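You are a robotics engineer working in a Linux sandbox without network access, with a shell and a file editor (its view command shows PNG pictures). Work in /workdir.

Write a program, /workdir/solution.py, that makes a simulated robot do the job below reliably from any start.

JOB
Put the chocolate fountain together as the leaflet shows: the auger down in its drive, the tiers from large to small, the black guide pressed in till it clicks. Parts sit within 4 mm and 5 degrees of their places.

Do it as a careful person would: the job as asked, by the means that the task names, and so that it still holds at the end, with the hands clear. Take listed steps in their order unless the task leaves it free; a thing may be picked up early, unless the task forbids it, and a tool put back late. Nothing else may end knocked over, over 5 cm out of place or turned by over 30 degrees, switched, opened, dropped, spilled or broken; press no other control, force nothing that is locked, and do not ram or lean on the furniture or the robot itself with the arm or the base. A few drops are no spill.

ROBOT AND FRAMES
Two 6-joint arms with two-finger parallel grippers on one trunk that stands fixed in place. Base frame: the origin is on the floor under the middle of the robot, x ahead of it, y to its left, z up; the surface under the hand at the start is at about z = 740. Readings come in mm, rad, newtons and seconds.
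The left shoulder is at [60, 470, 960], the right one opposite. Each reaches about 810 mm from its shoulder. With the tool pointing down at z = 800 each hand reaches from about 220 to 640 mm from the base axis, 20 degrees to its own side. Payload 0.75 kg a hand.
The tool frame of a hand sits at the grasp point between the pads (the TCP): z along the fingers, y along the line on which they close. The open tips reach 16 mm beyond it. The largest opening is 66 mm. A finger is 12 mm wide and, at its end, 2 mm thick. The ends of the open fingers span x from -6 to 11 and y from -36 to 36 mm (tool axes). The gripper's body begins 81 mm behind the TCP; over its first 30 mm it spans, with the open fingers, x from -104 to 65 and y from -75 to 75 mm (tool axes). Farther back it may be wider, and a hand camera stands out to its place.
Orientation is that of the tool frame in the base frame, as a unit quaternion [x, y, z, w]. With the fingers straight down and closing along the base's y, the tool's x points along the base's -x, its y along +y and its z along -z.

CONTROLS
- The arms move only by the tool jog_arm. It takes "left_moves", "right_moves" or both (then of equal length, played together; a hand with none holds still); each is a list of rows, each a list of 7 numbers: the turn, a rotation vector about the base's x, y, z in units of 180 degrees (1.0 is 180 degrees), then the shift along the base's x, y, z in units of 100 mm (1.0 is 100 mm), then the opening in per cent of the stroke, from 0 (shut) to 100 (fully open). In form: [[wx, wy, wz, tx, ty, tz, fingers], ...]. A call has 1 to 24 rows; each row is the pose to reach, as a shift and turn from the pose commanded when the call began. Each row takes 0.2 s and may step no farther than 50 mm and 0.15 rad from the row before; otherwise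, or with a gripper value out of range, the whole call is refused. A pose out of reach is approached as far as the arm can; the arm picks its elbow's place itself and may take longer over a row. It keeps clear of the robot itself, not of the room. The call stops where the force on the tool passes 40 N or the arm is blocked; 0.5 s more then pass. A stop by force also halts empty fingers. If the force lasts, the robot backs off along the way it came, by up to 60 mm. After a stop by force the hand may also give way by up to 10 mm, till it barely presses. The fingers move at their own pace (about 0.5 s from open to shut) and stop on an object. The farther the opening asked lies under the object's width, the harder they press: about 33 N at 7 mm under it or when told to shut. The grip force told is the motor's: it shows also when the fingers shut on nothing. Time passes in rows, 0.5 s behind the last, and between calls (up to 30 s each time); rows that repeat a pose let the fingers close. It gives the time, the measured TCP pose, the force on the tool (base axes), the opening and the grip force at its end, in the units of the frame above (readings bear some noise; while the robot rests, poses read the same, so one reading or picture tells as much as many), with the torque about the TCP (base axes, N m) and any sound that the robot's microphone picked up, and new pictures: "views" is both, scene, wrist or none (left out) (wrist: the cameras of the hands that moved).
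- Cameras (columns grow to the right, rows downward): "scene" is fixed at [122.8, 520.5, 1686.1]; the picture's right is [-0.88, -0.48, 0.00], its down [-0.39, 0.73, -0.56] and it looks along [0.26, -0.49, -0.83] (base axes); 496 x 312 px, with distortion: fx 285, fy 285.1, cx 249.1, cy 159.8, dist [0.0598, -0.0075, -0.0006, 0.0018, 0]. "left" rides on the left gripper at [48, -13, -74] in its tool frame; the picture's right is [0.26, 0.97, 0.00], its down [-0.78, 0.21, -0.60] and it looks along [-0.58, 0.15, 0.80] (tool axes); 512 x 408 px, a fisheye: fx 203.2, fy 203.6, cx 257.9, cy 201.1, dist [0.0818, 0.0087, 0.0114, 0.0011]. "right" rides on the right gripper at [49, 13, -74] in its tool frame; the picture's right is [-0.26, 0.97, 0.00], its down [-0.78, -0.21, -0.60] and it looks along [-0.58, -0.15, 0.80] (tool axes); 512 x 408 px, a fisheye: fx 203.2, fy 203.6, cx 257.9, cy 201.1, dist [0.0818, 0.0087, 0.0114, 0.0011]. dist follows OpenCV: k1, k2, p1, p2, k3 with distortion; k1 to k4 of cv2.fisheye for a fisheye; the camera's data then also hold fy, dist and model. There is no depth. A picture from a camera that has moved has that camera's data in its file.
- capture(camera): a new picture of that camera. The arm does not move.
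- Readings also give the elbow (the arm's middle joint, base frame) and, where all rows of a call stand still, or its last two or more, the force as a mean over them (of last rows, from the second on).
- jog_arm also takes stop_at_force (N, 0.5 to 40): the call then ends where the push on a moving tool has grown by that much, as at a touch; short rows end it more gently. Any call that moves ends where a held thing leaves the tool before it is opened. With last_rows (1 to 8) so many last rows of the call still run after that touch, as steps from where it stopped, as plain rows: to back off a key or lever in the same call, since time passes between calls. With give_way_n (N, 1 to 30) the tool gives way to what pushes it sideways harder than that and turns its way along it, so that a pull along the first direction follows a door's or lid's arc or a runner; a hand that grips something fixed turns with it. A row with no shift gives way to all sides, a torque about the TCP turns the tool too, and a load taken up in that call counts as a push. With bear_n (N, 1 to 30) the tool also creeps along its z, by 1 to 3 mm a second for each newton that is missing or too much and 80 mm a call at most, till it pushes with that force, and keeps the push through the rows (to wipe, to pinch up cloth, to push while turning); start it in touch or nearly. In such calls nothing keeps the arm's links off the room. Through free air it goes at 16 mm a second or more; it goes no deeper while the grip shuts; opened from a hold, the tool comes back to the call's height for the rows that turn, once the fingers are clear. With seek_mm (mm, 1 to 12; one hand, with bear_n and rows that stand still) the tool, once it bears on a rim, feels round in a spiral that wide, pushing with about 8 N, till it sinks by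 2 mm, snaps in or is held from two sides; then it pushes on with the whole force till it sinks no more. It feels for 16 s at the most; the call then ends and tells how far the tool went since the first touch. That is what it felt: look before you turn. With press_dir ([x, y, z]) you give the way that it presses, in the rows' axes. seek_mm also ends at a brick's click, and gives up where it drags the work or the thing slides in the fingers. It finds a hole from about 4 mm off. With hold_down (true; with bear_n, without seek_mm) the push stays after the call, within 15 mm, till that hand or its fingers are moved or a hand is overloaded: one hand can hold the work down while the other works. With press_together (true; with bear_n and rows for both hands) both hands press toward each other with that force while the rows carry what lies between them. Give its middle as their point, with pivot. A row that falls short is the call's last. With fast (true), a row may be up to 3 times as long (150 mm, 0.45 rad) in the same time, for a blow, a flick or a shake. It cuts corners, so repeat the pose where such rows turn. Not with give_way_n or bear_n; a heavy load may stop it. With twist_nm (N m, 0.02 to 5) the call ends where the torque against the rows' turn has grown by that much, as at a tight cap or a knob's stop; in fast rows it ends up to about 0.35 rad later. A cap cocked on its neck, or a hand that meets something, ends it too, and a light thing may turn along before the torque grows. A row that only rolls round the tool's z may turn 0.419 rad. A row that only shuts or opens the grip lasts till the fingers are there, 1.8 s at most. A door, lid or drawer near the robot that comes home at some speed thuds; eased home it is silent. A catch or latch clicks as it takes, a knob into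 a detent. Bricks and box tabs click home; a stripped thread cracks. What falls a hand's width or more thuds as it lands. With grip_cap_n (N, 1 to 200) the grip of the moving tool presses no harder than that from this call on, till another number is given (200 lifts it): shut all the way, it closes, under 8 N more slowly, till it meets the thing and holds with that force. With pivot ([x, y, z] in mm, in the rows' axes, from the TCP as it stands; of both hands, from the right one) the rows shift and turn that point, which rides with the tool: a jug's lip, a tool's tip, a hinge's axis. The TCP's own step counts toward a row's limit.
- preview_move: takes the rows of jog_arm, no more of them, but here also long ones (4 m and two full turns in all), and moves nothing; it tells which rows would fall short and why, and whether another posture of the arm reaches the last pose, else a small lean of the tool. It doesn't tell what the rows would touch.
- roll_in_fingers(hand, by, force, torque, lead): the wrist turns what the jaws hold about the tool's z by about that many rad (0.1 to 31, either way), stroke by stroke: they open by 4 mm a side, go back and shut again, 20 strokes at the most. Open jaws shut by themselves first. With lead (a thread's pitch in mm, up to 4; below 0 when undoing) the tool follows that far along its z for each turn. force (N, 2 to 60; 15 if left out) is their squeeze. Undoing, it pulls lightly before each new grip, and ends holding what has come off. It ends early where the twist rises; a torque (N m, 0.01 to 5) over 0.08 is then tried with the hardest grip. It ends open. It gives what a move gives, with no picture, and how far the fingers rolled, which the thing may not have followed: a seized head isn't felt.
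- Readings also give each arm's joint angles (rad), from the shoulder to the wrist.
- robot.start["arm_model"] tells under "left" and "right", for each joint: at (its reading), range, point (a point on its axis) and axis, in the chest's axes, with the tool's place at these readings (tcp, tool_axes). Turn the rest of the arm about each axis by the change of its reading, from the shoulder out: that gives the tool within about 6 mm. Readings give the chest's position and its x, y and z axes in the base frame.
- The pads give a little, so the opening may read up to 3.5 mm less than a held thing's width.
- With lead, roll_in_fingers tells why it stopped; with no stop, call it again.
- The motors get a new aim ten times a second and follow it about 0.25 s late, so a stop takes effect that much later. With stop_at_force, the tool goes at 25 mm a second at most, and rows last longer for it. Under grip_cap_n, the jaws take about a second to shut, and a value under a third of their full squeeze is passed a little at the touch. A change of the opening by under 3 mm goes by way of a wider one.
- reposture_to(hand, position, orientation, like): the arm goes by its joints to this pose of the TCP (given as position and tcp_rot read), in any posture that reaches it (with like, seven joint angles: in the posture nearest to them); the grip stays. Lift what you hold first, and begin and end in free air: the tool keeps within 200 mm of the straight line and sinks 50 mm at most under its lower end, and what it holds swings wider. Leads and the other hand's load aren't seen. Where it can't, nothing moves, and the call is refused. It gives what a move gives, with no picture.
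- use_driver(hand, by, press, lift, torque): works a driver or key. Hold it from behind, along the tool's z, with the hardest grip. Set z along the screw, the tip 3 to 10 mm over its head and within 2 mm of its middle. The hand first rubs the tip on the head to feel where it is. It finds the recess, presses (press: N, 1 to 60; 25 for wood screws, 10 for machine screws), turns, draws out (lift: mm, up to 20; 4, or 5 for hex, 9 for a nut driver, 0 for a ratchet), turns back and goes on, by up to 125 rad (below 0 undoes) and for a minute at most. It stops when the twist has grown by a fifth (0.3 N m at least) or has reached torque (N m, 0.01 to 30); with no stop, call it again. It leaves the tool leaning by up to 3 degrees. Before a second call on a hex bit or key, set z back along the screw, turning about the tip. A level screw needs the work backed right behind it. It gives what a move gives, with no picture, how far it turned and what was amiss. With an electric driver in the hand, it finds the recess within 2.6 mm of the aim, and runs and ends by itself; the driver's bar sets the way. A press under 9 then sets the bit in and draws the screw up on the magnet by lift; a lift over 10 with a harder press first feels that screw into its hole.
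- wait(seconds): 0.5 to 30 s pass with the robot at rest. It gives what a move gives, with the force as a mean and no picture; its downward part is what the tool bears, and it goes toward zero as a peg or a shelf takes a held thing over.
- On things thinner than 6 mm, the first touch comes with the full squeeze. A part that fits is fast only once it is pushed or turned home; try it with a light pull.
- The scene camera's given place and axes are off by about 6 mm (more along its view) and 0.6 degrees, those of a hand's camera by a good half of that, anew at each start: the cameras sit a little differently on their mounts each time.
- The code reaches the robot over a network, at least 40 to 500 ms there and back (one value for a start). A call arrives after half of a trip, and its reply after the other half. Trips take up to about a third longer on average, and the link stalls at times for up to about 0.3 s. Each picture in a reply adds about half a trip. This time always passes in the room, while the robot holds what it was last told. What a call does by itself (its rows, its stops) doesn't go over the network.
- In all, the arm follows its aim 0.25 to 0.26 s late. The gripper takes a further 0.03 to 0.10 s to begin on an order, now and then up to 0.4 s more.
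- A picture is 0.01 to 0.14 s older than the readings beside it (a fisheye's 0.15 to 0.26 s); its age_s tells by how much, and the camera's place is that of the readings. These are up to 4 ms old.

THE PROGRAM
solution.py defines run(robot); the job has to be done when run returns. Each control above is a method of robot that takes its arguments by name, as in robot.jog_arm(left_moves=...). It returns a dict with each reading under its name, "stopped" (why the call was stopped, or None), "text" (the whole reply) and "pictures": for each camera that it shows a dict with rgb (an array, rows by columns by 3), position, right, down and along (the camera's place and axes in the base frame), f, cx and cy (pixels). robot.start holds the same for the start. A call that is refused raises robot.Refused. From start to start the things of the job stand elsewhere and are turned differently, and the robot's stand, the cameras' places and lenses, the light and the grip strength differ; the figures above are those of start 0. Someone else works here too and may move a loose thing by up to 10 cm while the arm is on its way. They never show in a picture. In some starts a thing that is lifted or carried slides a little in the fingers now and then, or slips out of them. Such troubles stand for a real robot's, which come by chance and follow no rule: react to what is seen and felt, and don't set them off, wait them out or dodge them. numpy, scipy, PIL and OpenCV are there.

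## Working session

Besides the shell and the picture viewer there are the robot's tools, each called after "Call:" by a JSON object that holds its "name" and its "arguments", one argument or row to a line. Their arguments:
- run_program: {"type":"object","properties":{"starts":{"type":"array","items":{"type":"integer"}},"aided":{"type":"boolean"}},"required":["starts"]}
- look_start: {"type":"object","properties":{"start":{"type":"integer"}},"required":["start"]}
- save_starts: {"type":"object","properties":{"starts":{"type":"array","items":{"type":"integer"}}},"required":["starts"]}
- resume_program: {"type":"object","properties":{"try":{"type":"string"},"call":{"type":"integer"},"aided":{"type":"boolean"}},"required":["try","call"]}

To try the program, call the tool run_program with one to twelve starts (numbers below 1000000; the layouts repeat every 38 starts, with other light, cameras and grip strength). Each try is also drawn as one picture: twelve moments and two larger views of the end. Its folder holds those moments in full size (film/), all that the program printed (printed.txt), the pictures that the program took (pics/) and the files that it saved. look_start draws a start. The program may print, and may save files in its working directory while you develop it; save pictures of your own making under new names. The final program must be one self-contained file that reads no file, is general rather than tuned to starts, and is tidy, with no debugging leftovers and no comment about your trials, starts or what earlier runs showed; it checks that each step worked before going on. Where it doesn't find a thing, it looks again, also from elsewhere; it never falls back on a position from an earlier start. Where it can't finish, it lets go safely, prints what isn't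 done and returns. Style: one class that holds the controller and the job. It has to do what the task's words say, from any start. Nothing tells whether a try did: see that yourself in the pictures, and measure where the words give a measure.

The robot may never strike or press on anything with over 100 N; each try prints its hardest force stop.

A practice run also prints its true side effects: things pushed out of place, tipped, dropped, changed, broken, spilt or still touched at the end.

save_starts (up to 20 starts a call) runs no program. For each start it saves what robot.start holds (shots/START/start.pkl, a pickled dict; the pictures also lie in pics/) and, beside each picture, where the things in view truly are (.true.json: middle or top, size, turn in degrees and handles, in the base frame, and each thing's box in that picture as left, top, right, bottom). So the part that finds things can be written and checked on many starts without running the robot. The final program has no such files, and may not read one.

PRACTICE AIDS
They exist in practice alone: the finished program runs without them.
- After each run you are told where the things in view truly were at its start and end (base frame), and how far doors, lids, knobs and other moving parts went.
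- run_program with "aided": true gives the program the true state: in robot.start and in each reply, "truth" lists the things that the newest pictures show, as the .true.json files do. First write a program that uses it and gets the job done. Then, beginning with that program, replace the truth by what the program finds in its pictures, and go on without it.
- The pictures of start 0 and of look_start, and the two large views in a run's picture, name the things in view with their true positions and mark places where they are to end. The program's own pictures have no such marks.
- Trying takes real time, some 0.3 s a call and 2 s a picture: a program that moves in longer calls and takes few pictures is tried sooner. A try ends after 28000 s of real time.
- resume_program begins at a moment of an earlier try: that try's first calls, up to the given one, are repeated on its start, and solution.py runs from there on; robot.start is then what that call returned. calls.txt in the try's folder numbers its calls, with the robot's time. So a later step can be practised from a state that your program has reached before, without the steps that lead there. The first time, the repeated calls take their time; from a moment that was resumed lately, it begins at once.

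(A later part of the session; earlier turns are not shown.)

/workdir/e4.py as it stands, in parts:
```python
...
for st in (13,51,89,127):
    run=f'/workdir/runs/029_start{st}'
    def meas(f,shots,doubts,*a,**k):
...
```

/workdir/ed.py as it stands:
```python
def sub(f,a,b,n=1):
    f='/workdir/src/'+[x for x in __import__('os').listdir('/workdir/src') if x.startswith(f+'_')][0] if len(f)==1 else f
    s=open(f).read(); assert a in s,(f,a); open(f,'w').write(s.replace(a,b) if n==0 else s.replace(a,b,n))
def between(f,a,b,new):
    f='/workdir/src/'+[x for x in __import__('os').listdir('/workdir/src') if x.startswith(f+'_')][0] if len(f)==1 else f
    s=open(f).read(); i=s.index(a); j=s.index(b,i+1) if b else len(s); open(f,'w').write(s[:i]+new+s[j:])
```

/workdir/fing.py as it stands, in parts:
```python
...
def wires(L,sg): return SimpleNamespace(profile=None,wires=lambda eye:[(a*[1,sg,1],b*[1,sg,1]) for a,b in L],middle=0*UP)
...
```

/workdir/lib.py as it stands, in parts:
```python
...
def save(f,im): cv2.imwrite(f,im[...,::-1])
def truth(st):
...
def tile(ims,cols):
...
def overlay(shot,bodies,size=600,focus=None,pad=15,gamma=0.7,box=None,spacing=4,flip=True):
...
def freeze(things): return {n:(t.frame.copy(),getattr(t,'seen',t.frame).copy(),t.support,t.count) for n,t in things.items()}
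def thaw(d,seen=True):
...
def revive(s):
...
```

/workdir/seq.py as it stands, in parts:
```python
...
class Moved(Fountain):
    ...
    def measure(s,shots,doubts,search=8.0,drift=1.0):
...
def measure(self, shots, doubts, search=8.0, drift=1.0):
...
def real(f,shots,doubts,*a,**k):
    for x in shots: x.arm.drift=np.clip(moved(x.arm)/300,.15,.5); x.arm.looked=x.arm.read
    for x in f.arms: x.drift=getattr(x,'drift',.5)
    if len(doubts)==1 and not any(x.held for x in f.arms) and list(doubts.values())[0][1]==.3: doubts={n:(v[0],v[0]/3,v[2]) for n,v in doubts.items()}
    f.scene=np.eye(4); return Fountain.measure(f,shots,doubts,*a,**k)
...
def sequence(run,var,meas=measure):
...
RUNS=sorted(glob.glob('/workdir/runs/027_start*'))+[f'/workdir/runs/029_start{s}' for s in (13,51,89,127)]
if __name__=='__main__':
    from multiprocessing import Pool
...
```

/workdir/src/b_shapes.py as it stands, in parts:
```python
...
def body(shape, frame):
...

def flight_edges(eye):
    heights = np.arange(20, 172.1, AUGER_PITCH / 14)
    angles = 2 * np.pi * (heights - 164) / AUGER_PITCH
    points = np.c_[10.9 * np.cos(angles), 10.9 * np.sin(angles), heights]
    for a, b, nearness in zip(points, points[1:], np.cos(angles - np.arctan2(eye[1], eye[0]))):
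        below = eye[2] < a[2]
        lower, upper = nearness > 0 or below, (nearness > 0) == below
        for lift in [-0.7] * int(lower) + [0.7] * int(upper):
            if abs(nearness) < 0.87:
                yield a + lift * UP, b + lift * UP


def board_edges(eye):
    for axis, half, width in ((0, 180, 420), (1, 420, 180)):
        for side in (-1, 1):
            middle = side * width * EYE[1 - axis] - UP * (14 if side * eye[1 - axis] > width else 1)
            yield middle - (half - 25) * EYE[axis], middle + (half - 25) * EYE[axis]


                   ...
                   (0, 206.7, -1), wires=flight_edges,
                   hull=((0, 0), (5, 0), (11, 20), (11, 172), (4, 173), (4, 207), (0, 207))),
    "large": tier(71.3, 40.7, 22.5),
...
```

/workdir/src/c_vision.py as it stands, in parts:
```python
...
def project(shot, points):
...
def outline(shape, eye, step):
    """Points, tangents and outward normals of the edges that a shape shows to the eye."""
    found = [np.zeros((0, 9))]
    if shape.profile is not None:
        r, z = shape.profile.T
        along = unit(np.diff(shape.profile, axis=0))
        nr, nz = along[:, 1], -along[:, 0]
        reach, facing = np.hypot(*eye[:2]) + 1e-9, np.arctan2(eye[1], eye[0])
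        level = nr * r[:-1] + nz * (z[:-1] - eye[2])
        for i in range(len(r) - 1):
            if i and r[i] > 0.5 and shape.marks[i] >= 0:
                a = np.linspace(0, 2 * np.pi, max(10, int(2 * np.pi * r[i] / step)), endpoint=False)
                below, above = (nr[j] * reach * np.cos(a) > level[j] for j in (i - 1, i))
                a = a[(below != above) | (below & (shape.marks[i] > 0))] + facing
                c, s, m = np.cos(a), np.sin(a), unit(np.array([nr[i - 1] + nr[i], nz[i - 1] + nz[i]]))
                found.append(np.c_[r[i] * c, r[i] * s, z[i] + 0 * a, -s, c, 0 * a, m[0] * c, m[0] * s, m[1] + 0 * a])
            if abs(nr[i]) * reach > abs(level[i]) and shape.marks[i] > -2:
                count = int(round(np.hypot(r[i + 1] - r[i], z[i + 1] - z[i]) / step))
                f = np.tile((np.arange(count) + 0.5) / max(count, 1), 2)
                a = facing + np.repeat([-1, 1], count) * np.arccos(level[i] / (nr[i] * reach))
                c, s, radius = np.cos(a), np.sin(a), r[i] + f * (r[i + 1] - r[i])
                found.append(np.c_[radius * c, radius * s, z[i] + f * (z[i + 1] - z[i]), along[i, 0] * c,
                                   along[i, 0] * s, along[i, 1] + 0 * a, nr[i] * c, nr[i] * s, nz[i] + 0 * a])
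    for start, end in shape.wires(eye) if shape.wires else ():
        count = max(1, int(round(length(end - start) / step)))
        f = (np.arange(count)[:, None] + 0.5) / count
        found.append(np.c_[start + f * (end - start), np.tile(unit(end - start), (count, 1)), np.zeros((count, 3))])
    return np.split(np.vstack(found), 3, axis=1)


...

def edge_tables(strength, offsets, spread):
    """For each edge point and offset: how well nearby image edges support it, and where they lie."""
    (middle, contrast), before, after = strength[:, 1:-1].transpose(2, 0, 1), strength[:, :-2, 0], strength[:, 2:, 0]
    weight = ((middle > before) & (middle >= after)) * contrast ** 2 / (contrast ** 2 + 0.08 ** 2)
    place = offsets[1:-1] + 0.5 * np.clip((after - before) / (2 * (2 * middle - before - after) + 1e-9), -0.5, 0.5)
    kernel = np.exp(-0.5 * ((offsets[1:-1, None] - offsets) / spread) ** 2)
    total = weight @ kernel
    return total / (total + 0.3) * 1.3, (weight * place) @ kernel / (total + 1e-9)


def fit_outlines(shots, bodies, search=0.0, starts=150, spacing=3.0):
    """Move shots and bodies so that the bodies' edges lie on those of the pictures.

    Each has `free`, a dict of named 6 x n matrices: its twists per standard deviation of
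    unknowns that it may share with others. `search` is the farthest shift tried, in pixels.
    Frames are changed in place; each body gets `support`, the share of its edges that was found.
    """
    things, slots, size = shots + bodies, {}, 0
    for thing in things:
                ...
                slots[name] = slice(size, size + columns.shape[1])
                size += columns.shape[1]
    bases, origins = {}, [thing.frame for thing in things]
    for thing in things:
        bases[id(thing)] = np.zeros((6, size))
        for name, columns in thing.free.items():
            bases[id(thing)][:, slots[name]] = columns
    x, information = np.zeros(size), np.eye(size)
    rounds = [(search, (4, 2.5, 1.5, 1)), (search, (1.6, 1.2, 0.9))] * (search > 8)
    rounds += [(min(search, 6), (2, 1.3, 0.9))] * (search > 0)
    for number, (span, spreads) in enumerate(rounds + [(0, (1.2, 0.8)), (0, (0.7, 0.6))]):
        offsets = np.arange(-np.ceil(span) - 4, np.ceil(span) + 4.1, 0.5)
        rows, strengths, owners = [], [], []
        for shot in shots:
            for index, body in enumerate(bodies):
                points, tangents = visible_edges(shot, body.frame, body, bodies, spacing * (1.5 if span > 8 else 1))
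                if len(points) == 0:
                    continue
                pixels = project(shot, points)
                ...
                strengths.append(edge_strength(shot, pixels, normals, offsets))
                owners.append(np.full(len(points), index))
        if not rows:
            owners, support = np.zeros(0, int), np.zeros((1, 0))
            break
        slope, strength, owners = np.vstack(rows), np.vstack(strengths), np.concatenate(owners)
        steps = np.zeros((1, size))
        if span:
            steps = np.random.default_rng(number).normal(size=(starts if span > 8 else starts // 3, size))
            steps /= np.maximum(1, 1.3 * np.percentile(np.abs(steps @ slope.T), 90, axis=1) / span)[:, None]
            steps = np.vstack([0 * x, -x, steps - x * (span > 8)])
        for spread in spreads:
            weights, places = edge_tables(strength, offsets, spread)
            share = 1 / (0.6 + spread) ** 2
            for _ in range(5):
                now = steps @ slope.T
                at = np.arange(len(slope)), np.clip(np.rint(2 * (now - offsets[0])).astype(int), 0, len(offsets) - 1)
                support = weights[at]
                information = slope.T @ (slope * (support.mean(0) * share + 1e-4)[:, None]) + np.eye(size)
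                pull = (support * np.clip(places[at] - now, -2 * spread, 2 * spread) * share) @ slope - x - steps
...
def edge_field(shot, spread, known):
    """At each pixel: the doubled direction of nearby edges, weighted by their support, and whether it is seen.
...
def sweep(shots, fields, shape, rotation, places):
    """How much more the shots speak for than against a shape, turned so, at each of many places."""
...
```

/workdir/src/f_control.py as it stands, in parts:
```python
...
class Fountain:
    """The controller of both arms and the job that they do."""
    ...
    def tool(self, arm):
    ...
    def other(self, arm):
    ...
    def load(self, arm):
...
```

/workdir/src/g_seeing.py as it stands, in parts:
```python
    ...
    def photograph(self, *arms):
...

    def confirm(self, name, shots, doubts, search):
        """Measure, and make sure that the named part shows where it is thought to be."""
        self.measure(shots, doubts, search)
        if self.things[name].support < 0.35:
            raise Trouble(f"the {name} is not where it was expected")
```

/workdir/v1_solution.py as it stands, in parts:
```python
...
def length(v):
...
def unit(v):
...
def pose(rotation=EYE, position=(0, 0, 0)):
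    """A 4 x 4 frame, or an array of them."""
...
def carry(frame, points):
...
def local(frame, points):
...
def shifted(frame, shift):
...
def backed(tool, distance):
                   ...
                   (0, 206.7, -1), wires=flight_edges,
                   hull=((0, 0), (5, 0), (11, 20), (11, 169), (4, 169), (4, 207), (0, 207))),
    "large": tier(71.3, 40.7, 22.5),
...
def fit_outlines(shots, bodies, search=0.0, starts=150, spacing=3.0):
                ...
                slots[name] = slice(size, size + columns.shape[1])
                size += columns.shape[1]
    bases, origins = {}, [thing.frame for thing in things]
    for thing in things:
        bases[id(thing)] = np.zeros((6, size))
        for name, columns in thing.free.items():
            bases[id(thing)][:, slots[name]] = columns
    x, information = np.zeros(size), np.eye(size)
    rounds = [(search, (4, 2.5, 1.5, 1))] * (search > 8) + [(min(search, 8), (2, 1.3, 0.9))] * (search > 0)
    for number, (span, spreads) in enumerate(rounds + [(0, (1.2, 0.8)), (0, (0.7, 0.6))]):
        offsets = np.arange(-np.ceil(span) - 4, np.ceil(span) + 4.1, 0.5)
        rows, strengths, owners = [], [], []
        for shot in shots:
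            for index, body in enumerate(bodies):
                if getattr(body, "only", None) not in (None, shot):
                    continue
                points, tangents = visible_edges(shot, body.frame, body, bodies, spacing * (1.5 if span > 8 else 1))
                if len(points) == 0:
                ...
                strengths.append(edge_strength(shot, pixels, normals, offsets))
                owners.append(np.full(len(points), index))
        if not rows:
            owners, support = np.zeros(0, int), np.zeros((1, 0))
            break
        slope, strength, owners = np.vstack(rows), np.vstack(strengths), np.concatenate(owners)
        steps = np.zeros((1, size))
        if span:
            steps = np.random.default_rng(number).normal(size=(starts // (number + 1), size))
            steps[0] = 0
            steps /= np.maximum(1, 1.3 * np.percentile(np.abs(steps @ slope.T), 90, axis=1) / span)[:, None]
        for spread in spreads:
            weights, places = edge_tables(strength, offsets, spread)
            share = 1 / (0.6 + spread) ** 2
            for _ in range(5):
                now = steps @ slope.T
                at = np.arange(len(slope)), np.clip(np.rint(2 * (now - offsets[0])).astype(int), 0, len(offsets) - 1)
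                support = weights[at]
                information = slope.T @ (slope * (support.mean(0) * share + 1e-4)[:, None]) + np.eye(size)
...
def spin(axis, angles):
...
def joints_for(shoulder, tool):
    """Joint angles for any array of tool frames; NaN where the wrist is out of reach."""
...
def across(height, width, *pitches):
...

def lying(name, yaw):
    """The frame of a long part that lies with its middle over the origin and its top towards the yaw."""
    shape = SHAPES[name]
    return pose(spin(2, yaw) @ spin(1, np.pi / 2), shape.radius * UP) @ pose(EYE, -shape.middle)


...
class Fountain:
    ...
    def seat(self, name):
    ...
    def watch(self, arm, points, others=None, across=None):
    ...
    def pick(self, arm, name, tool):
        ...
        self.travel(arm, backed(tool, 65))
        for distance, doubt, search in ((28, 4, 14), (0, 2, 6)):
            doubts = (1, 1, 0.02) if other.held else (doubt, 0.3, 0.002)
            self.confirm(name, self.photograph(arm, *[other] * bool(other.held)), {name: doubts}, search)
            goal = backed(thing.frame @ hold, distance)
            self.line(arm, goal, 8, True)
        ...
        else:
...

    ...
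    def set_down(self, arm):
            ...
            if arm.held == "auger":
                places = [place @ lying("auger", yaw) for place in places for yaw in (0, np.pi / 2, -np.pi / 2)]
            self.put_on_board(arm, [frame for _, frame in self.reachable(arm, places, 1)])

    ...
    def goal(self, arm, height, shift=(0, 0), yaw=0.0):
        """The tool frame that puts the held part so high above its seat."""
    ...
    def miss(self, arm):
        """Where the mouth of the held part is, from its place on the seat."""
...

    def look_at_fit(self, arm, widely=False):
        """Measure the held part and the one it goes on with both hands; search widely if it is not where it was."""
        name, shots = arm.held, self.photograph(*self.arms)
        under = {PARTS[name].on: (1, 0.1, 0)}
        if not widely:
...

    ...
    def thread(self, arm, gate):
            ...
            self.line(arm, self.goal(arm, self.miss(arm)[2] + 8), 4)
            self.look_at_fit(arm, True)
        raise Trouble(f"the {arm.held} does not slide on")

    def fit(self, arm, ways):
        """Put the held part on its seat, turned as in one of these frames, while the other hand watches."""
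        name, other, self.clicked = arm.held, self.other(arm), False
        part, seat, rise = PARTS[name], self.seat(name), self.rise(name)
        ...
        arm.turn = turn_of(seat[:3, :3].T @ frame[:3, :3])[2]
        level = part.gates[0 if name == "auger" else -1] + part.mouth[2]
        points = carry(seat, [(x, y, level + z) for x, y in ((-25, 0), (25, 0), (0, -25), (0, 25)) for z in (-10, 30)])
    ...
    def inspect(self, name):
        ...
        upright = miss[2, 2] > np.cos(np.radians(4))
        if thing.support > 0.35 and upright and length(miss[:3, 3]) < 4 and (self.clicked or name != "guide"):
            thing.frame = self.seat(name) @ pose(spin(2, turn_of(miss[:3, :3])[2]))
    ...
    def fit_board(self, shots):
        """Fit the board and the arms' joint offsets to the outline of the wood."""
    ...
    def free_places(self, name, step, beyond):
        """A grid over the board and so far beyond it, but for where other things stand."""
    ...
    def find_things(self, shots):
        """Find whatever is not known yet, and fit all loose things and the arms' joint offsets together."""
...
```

View /workdir/v/a.png

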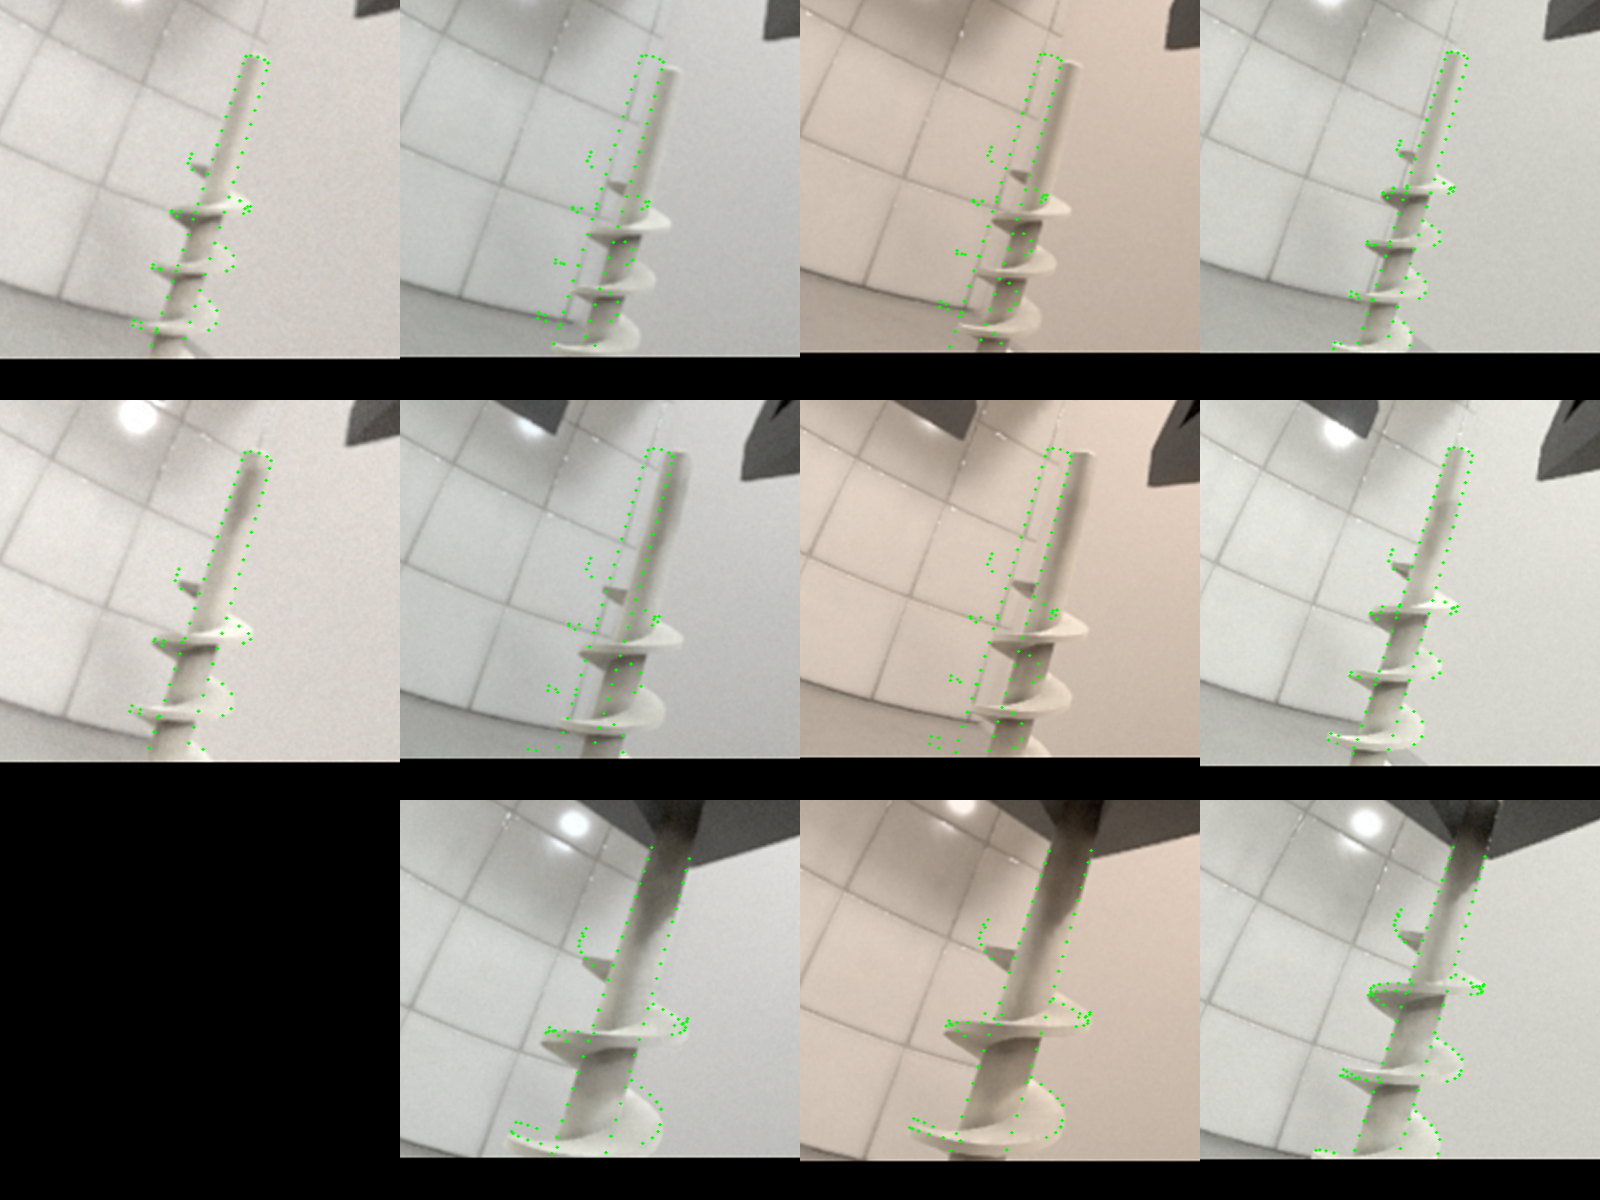

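```bash
cd /workdir && python - <<'E'
from ed import *
sub('b','np.arange(20, 172.1, AUGER_PITCH / 14)','np.arange(20, 169, AUGER_PITCH / 14)')
sub('b','(11, 172), (4, 173)','(11, 169), (4, 169)')
E
cat > e5.py <<'E'
from seq import *
import lib
src=open('src/c_vision.py').read(); i=src.index('def edge_tables'); j=src.index('def fit_outlines')
S={}
for st in (13,51,89,127):
    def meas(f,shots,doubts,*a,**k):
        if list(doubts)==['auger'] and st not in S: S[st]=(copy.deepcopy(f.arms),freeze(f.things),shots)
        real(f,shots,doubts,*a,**k)
    sequence(f'/workdir/runs/029_start{st}','H',meas)
for thr in (.08,.05,.035,.025):
  exec(src[i:j].replace('0.08',str(thr)),lib.__dict__)
  for doubt in (4,2,1):
    s=''
    for st,(arms,things,shots) in S.items():
        f=Fountain.__new__(Fountain); f.arms=copy.deepcopy(arms); f.things=thaw(things,False); shots[0].arm=f.arms[0]; A=f.things['auger']
        real(f,shots,{'auger':(doubt,1.3,.002)},14); s+=f' | {A.support:.2f} {local(f.tool(f.arms[0]),carry(A.frame,201*UP))}'
    print(thr,doubt,s)
E
python e5.py
```

```text
0.08 4  | 0.60 [13.1  1.  68.2] | 0.48 [ 5.7  3.2 74.5] | 0.55 [ 3.2  5.  75. ] | 0.71 [ 3.3  0.3 70.2]
0.08 2  | 0.60 [12.9  1.1 69. ] | 0.48 [ 5.   2.9 71.9] | 0.55 [ 3.   4.9 74.2] | 0.71 [ 3.3  0.3 70.4]
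0.08 1  | 0.60 [12.9  1.  69.1] | 0.63 [10.  -4.3 70.1] | 0.56 [ 2.8  4.7 73.7] | 0.72 [ 3.4  0.4 70.8]
0.05 4  | 0.67 [13.1  1.  68.7] | 0.58 [ 6.3  3.4 76.7] | 0.62 [ 3.1  5.  74.8] | 0.79 [ 3.3  0.3 70.2]
0.05 2  | 0.67 [13.1  0.9 68.2] | 0.56 [ 5.   2.9 71.8] | 0.61 [ 3.   4.9 74.3] | 0.79 [ 3.3  0.3 70.4]
0.05 1  | 0.67 [13.  1. 69.] | 0.71 [10.  -4.4 70.1] | 0.63 [ 2.9  4.7 73.9] | 0.79 [ 3.3  0.3 70.7]
0.035 4  | 0.72 [12.9  1.  68.9] | 0.62 [ 5.3  3.1 73. ] | 0.66 [ 3.2  5.  74.9] | 0.83 [ 3.3  0.2 70. ]
0.035 2  | 0.73 [13.2  0.9 68.5] | 0.60 [ 5.   2.9 71.7] | 0.66 [ 2.9  4.9 74.1] | 0.82 [ 3.3  0.3 70.3]
0.035 1  | 0.72 [13.  1. 69.] | 0.54 [ 3.9 -4.4 70.7] | 0.66 [ 2.7  4.7 73.4] | 0.81 [ 3.3  0.3 70.8]
0.025 4  | 0.70 [11.6  1.  68.7] | 0.65 [ 5.5  3.1 73.6] | 0.70 [ 3.2  5.  74.9] | 0.85 [ 3.2  0.2 69.9]
0.025 2  | 0.73 [11.8  0.8 67.1] | 0.64 [ 5.2  2.9 72.3] | 0.70 [ 2.8  4.8 73.5] | 0.85 [ 3.3  0.3 70.4]
0.025 1  | 0.73 [12.   0.9 68.4] | 0.65 [ 5.1  2.7 71.7] | 0.68 [ 2.7  4.7 73.4] | 0.84 [ 3.3  0.3 70.8]
```

```bash
cd /workdir && python - <<'E'
from ed import *
sub('c','''    rounds = [(search, (4, 2.5, 1.5, 1)), (search, (1.6, 1.2, 0.9))] * (search > 8)
    rounds += [(min(search, 6), (2, 1.3, 0.9))] * (search > 0)
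''','''    rounds = [(search, (4, 2.5, 1.5, 1))] * (search > 8) + [(min(search, 8), (2, 1.3, 0.9))] * (search > 0)
''')
sub('c','''size=(starts if span > 8 else starts // 3, size))
''','''size=(starts // (number + 1), size))
            steps[0] = 0
''')
sub('c','''            steps = np.vstack([0 * x, -x, steps - x * (span > 8)])
''','')
sub('g','''    def confirm(self''','''    def spot(self, name, shots, doubt):
        """Shift a part to where the shots show it best, near to where it is thought to be."""
        thing, shifts = self.things[name], np.mgrid[-10:11, -10:11, -10:11].reshape(3, -1).T / 3
        fields = [edge_field(shot, 1.5, []) for shot in shots]
        scores = sweep(shots, fields, thing.shape, thing.frame[:3, :3], thing.frame[:3, 3] + doubt * shifts)
        thing.frame = shifted(thing.frame, doubt * shifts[(scores - 0.5 * length(shifts) ** 2).argmax()])

    def confirm(self''')
sub('seq.py',"doubts={n:(v[0],v[0]/3,v[2]) for n,v in doubts.items()}","""
        n=list(doubts)[0]
        if doubts[n][0]==4:
            x=shots[0]; x.frame=f.tool(x.arm)@x.arm.mount; f.spot(n,shots,3); a=(6,)
        doubts={n:(2,1,.002)}""")
E
export OMP_NUM_THREADS=1 OPENBLAS_NUM_THREADS=1; python e4.py; time python seq.py
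```

```text
13 0.56 [ 6.5  0.6 -0.1] [13.1  1.2 69.4]
13 0.68 [-0.3 -0.6 -2. ] [16.3 -1.3 32.5]
51 0.62 [ 5.4 -3.5 -0.6] [10.3 -4.5 70.2]
51 0.69 [-0.3  0.  -1.8] [ 7.7 -7.4 26.1]
51 0.48 [-69.5   5.    2.9] [ 5.3  0.8 -2.2]
89 0.63 [ 5.  -5.  -1.8] [ 5.8 -2.9 71.8]
89 0.69 [-0.3  0.2 -1.3] [ 4.7 -6.7 30.3]
89 0.46 [-73.    7.2   4. ] [4.9 1.2 3.4]
127 0.71 [ 4.5 -1.5 -1.8] [ 3.5  0.3 69.9]
127 0.70 [-0.4 -0.5 -0.3] [ 3.4 -0.1 33. ]
127 0.72 [-69.4  -1.3   0.9] [2.6 0.4 6.4]
 pick rms [1.3, 1.26, 1.67] max [4.4, 4.1, 6.0] drift [0.12, 0.22, 0.29, 0.18, 0.29, 0.26, 0.11, 0.14, 0.25, 0.21, 0.27, 0.17]
  basin   n=46 xy rms 1.78 p90 2.8 max 4.6 z 0.7+-0.5 sup 0.641
  column  n=49 xy rms 1.07 p90 1.5 max 3.0 z -1.4+-0.5 sup 0.756
  auger   n=151 xy rms 2.86 p90 4.9 max 5.9 z -0.4+-0.8 sup 0.723
  large   n=42 xy rms 1.36 p90 1.7 max 4.4 z 0.2+-0.5 sup 0.733
  middle  n=36 xy rms 0.73 p90 1.0 max 1.9 z -0.1+-0.4 sup 0.762
  small   n=24 xy rms 0.70 p90 0.9 max 1.3 z 0.2+-0.5 sup 0.779
  crown   n=24 xy rms 0.68 p90 1.1 max 1.4 z -0.2+-0.5 sup 0.779
real	1m49.585s
user	3m8.330s
sys	0m9.677s
```

View /workdir/v/a.png

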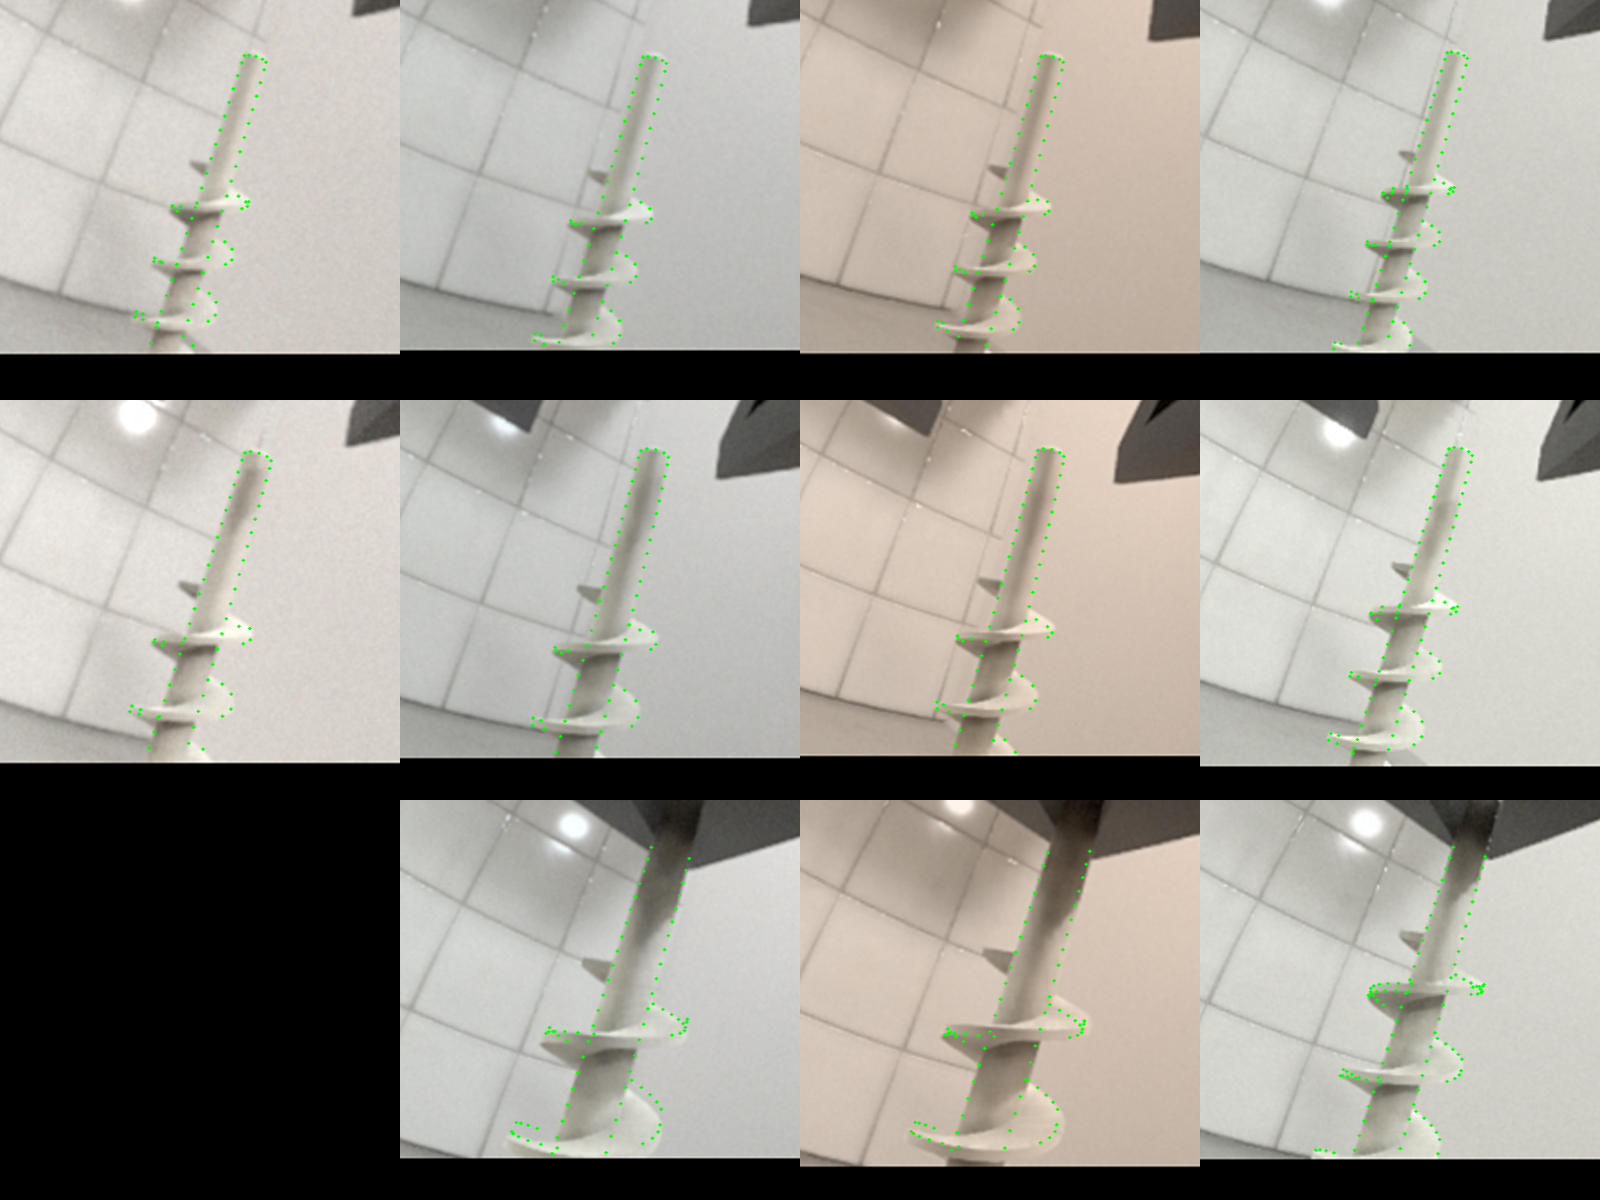

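```bash
cd /workdir && python - <<'E'
from ed import *
between('h','''        for distance, doubt, search in ((28, 4, 14), (0, 2, 6)):''','''            goal = backed(thing.frame @ hold''','''        for distance in (28, 0):
            shots = self.photograph(arm, *[other] * bool(other.held))
            if distance and not other.held:
                self.spot(name, shots, 3)
            lean = 0.02 if other.held or thing.frame[2, 2] < 0.999 else 0.002
            self.confirm(name, shots, {name: (1 if other.held else 2, 1, lean)}, 14 if distance and other.held else 6)
''')
between('h','''    def look_at_fit(''','''        under = {''','''    def watch_fit(self, arm, across):
        """Bring the other hand's camera to where it sees the held part meet the fountain, across a direction."""
        part, rise = PARTS[arm.held], self.rise(arm.held)
        level = part.gates[0 if arm.held == "auger" else -1] + part.mouth[2]
        points = [(x, y, level + z) for x, y in ((-25, 0), (25, 0), (0, -25), (0, 25)) for z in (-10, 30)]
        postures = [joints_for(arm.shoulder, self.goal(arm, height)) for height in (rise, rise / 2, 0, part.gates[-1])]
        return self.watch(self.other(arm), carry(self.seat(arm.held), points), postures, unit(across[:2]))

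    def look_at_fit(self, arm, widely=False):
        """Measure the held part and the one it goes on with both hands; search widely if it is not where it was.

        The hand that holds the auger cannot see its tip, so the other one looks at that from two sides.
        """
        name, shots = arm.held, self.photograph(*self.arms)
        eye = (self.tool(self.other(arm)) @ self.other(arm).mount)[:3, 3]
        if name == "auger" and self.miss(arm)[2] > 150 and self.watch_fit(arm, self.seat(name)[:3, 3] - eye):
            shots += self.photograph(self.other(arm))
''')
between('h','''        level = part.gates[0 if name == "auger" else -1]''','''        self.look_at_fit(arm, True)
        for gate''','''        self.watch_fit(arm, self.tool(arm)[:3, 2])
''')
sub('h','name, other, self.clicked = arm.held, self.other(arm), False','name, self.clicked = arm.held, False')
sub('h','''        if thing.support > 0.35 and upright and length(miss[:3, 3]) < 4 and (self.clicked or name != "guide"):''','''        seated = upright and abs(miss[2, 3]) < 4 and length(miss[:2, 3]) < 7
        if thing.support > 0.35 and seated and (self.clicked or name != "guide"):''')
E
cat > e6.py <<'E'
from off import *
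ims=[]
for st,ax in ((7,None),(34,None)):
    d=load(f'runs/029_start{st}/look024.pkl'); c=np.array(truth(st)['column']['centre'])
    for s in d['shots'][:6]:
        u=project(s,c); ims.append(overlay(revive(s),[],400,box=(u[0],u[1],110),gamma=1))
save('v/a.png',tile(ims,4))
E
python e6.py
```

```text
(no output)
```

View /workdir/v/a.png

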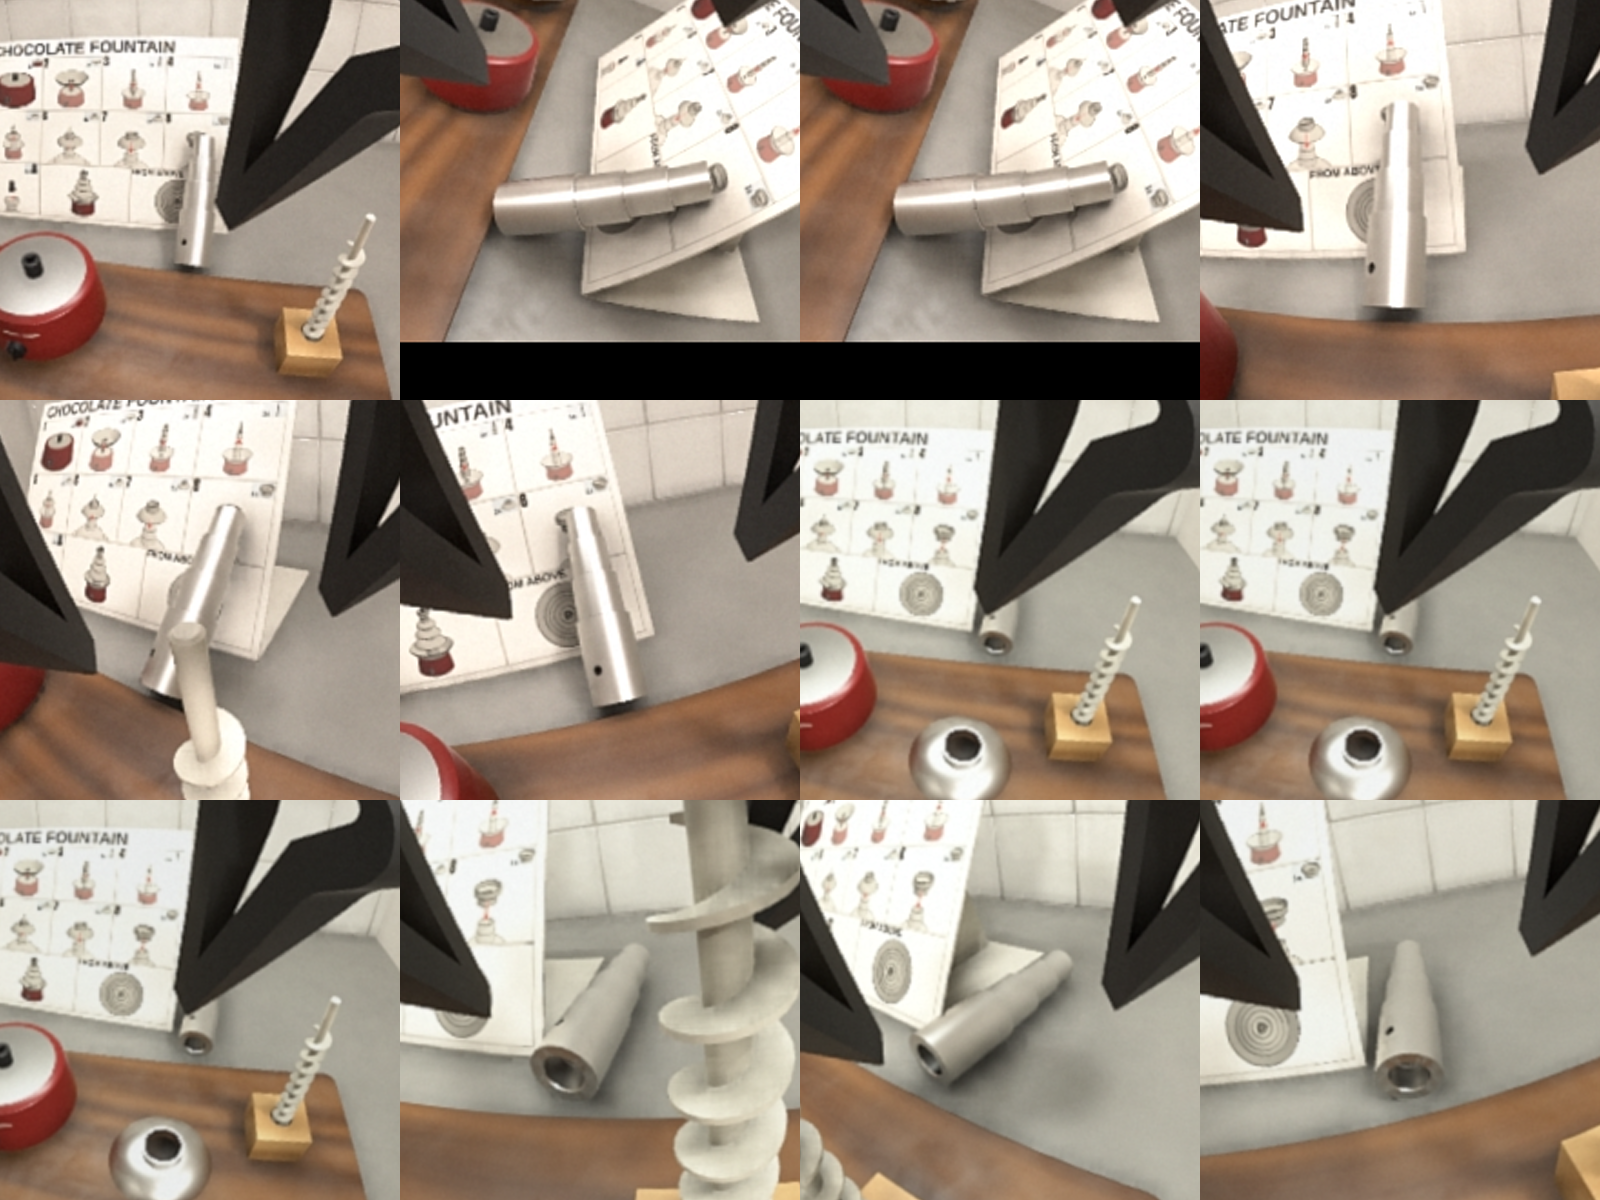

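```bash
cd /workdir && python - <<'E'
from ed import *
between('b','def flight_edges(eye):','def board_edges','''def flight_edges(eye):
    heights = np.arange(20, 169, AUGER_PITCH / 14)
    angles = 2 * np.pi * (heights - 164) / AUGER_PITCH
    points = np.c_[10.9 * np.cos(angles), 10.9 * np.sin(angles), heights]
    edges, nearness = np.stack([points[:-1], points[1:]], 1), np.cos(angles[:-1] - np.arctan2(eye[1], eye[0]))
    near, below, sharp = nearness > 0, eye[2] < heights[:-1], np.abs(nearness) < 0.87
    return np.vstack([edges[sharp & (near | below)] - 0.7 * UP, edges[sharp & (near == below)] + 0.7 * UP])


''')
between('c','    for start, end in shape.wires(eye)','    return np.split(','''    if shape.wires:
        start, end = np.array(list(shape.wires(eye))).transpose(1, 0, 2)
        counts = np.maximum(1, np.rint(length(end - start) / step)).astype(int)
        i = np.repeat(np.arange(len(counts)), counts)
        f = (np.cumsum(counts)[i] - np.arange(len(i)) - 0.5) / counts[i]
        found.append(np.c_[start[i] + f[:, None] * (end - start)[i], unit(end - start)[i], np.zeros((len(i), 3))])
''')
between('e','def lying(name, yaw):',None,'''def tipped(name, tilt, yaw):
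    """The frame of a part that rests with its middle over the origin, tipped by tilt degrees towards the yaw."""
    frame = pose(spin(2, yaw) @ spin(1, np.radians(tilt))) @ pose(EYE, -SHAPES[name].middle)
    return shifted(frame, -carry(frame, SHAPES[name].balls[:, :3])[:, 2].min() * UP)
''')
sub('h','lying("auger", yaw)','tipped("auger", 90, yaw)')
E
cat >> off.py <<'E'
def surveyed(path):
    d=load(path); f=Fountain.__new__(Fountain); f.arms=d['arms']; f.things=thaw(d['things'],False); f.done=d['done']; f.scene=d['scene']; f.keyed=False; f.random=np.random.default_rng(0); f.keep_out=()
    for a in f.arms: a.drift=.5
    shots=[revive(s) for s in d['shots']]
    for s in shots: s.arm=s.arm and [a for a in f.arms if a.name==s.arm.name][0]
    return f,shots,d['truth']
E
cat > e7.py <<'E'
from off import *
import sys
def cands(f,name,shots,tilts,spread=2.5):
    shape=SHAPES[name]; known=[t for n,t in f.things.items() if n!=name]
    fields=[edge_field(s,spread,known) for s in shots]; P=f.free_places(name,10,160); P=P[local(f.things['board'].frame,P)[:,0]>-230]; P=np.vstack([P,P-14*UP]); out=[]
    for t in tilts:
        for yaw in np.linspace(0,2*np.pi,24 if t>30 else 8,endpoint=False):
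            F=tipped(name,t,yaw); s=sweep(shots,fields,shape,F[:3,:3],P+F[:3,3]); out.append((s.max(),t,np.degrees(yaw),shifted(F,P[s.argmax()])))
    return sorted(out,key=lambda o:-o[0])
if __name__=='__main__':
  for run,name,tilts in [(sys.argv[1],sys.argv[2],eval(sys.argv[3]))]:
    for k in (1,2):
        f,shots,T=surveyed(f'runs/{run}/survey{k}.pkl'); f.things={n:t for n,t in f.things.items() if n in f.done+['board']}; f.fit_board(shots); f.find_things(shots); t0=time.time()
        c=cands(f,name,[s for s in shots if s.arm]+shots[2:3],tilts); print(run,k,name in f.things and f.things[name].support,round(time.time()-t0),truth(int(run.split('start')[1]))[name]['centre'])
        for s,t,y,F in c[:5]: print('   %.0f'%s,t,round(y),carry(F,SHAPES[name].middle))
E
export OMP_NUM_THREADS=1 OPENBLAS_NUM_THREADS=1; (python e7.py 029_start7 column "(45,68,90)" > /tmp/a1; python e7.py 027_start33 large "(0,11)" >/tmp/a3) & python e7.py 029_start34 column "(45,68,90)" > /tmp/a2; wait; cat /tmp/a1 /tmp/a2 /tmp/a3
```

```text
029_start7 1 False 80 [720.0, -135.0, 818.0]
   11 68 90 [ 258.4 -401.2  797.8]
   8 90 90 [ 258.  -451.2  764.9]
   7 45 90 [ 258.4 -391.2  823.1]
   6 90 270 [ 257.6 -501.2  764.9]
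   5 45 270 [ 257.9 -461.2  823.1]
029_start7 2 False 104 [720.0, -135.0, 818.0]
   2 90 90 [662.2 174.8 764.9]
   1 45 90 [304.  377.9 837.1]
   1 90 270 [ 257.7 -351.7  764.9]
   -0 68 90 [ 257.9 -331.7  797.8]
   -1 68 15 [ 799.5 -146.4  811.8]
029_start34 1 False 75 [777.0, -201.0, 765.0]
   10 90 345 [ 775.4 -209.2  764.9]
   10 68 345 [ 249.  -554.7  797.8]
   9 90 270 [ 247.2 -384.7  764.9]
   7 45 195 [622.  109.2 823.1]
   5 90 0 [ 249.  -554.7  778.9]
029_start34 2 False 87 [777.0, -201.0, 765.0]
   16 90 345 [ 764.5 -210.2  764.9]
   7 45 225 [ 723.5 -110.6  823.1]
   7 90 0 [ 774.4 -200.1  764.9]
   1 90 165 [ 774.5 -210.1  764.9]
   1 90 90 [760.7 169.8 764.9]
027_start33 1 0.5420569779600808 16 [352.0, -333.0, 772.0]
   80 11 270 [ 356.6 -327.4  773.4]
   79 11 225 [ 356.6 -327.4  773.4]
   76 0 270 [ 366.9 -337.1  760.4]
   76 0 90 [ 366.9 -337.1  760.4]
   76 0 315 [ 366.9 -337.1  760.4]
027_start33 2 0.5523656636873735 17 [352.0, -333.0, 772.0]
   80 11 270 [ 355.7 -327.   773.4]
   78 11 225 [ 355.7 -327.   773.4]
   73 0 180 [ 366.  -336.6  760.4]
   73 0 0 [ 366.  -336.6  760.4]
   73 0 45 [ 366.  -336.6  760.4]
```

```bash
cd /workdir; cat > e8.py <<'E'
from off import *
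TR={}; ims=[]
for st,tilt,yaw in ((7,50,0),(34,90,-9)):
    f,shots,T=surveyed(f'runs/029_start{st}/survey1.pkl'); f.things={'board':f.things['board']}; f.fit_board(shots); f.find_things(shots)
    d=load(f'runs/029_start{st}/look024.pkl'); sh=[revive(s) for s in d['shots']][:6]
    for s in sh: s.arm=f.arms[1]
    c=np.array(truth(st)['column']['centre']); F=pose(spin(2,np.radians(yaw))@spin(1,np.radians(tilt)),c)@pose(EYE,-SHAPES['column'].middle)
    f.things['column']=C=body(SHAPES['column'],F)
    f.measure(sh,{'column':(5,5,.05)},12,1); f.measure(sh,{'column':(2,2,.02)},4,1); TR[st]=C.frame
    print(st,C.support,carry(C.frame,SHAPES['column'].middle),C.frame[:3,3],np.degrees([np.arccos(C.frame[2,2]),np.arctan2(C.frame[1,2],C.frame[0,2])]))
    for s in [shots[1],shots[4],shots[7],shots[2]]:
        u=project(s,c); ims.append(overlay(s,[C],400,box=(u[0],u[1],90 if s.arm else 50),gamma=1))
pickle.dump(TR,open('fallen.pkl','wb')); save('v/a.png',tile(ims,4))
E
python e8.py
```

```text
7 0.7190444914263585 [ 720.4 -131.4  818.9] [ 649.8 -129.5  759.1] [49.7 -1.6]
34 0.6766057995777373 [ 774.  -206.2  763.7] [ 682.7 -191.   763.8] [90.1 -9.5]
```

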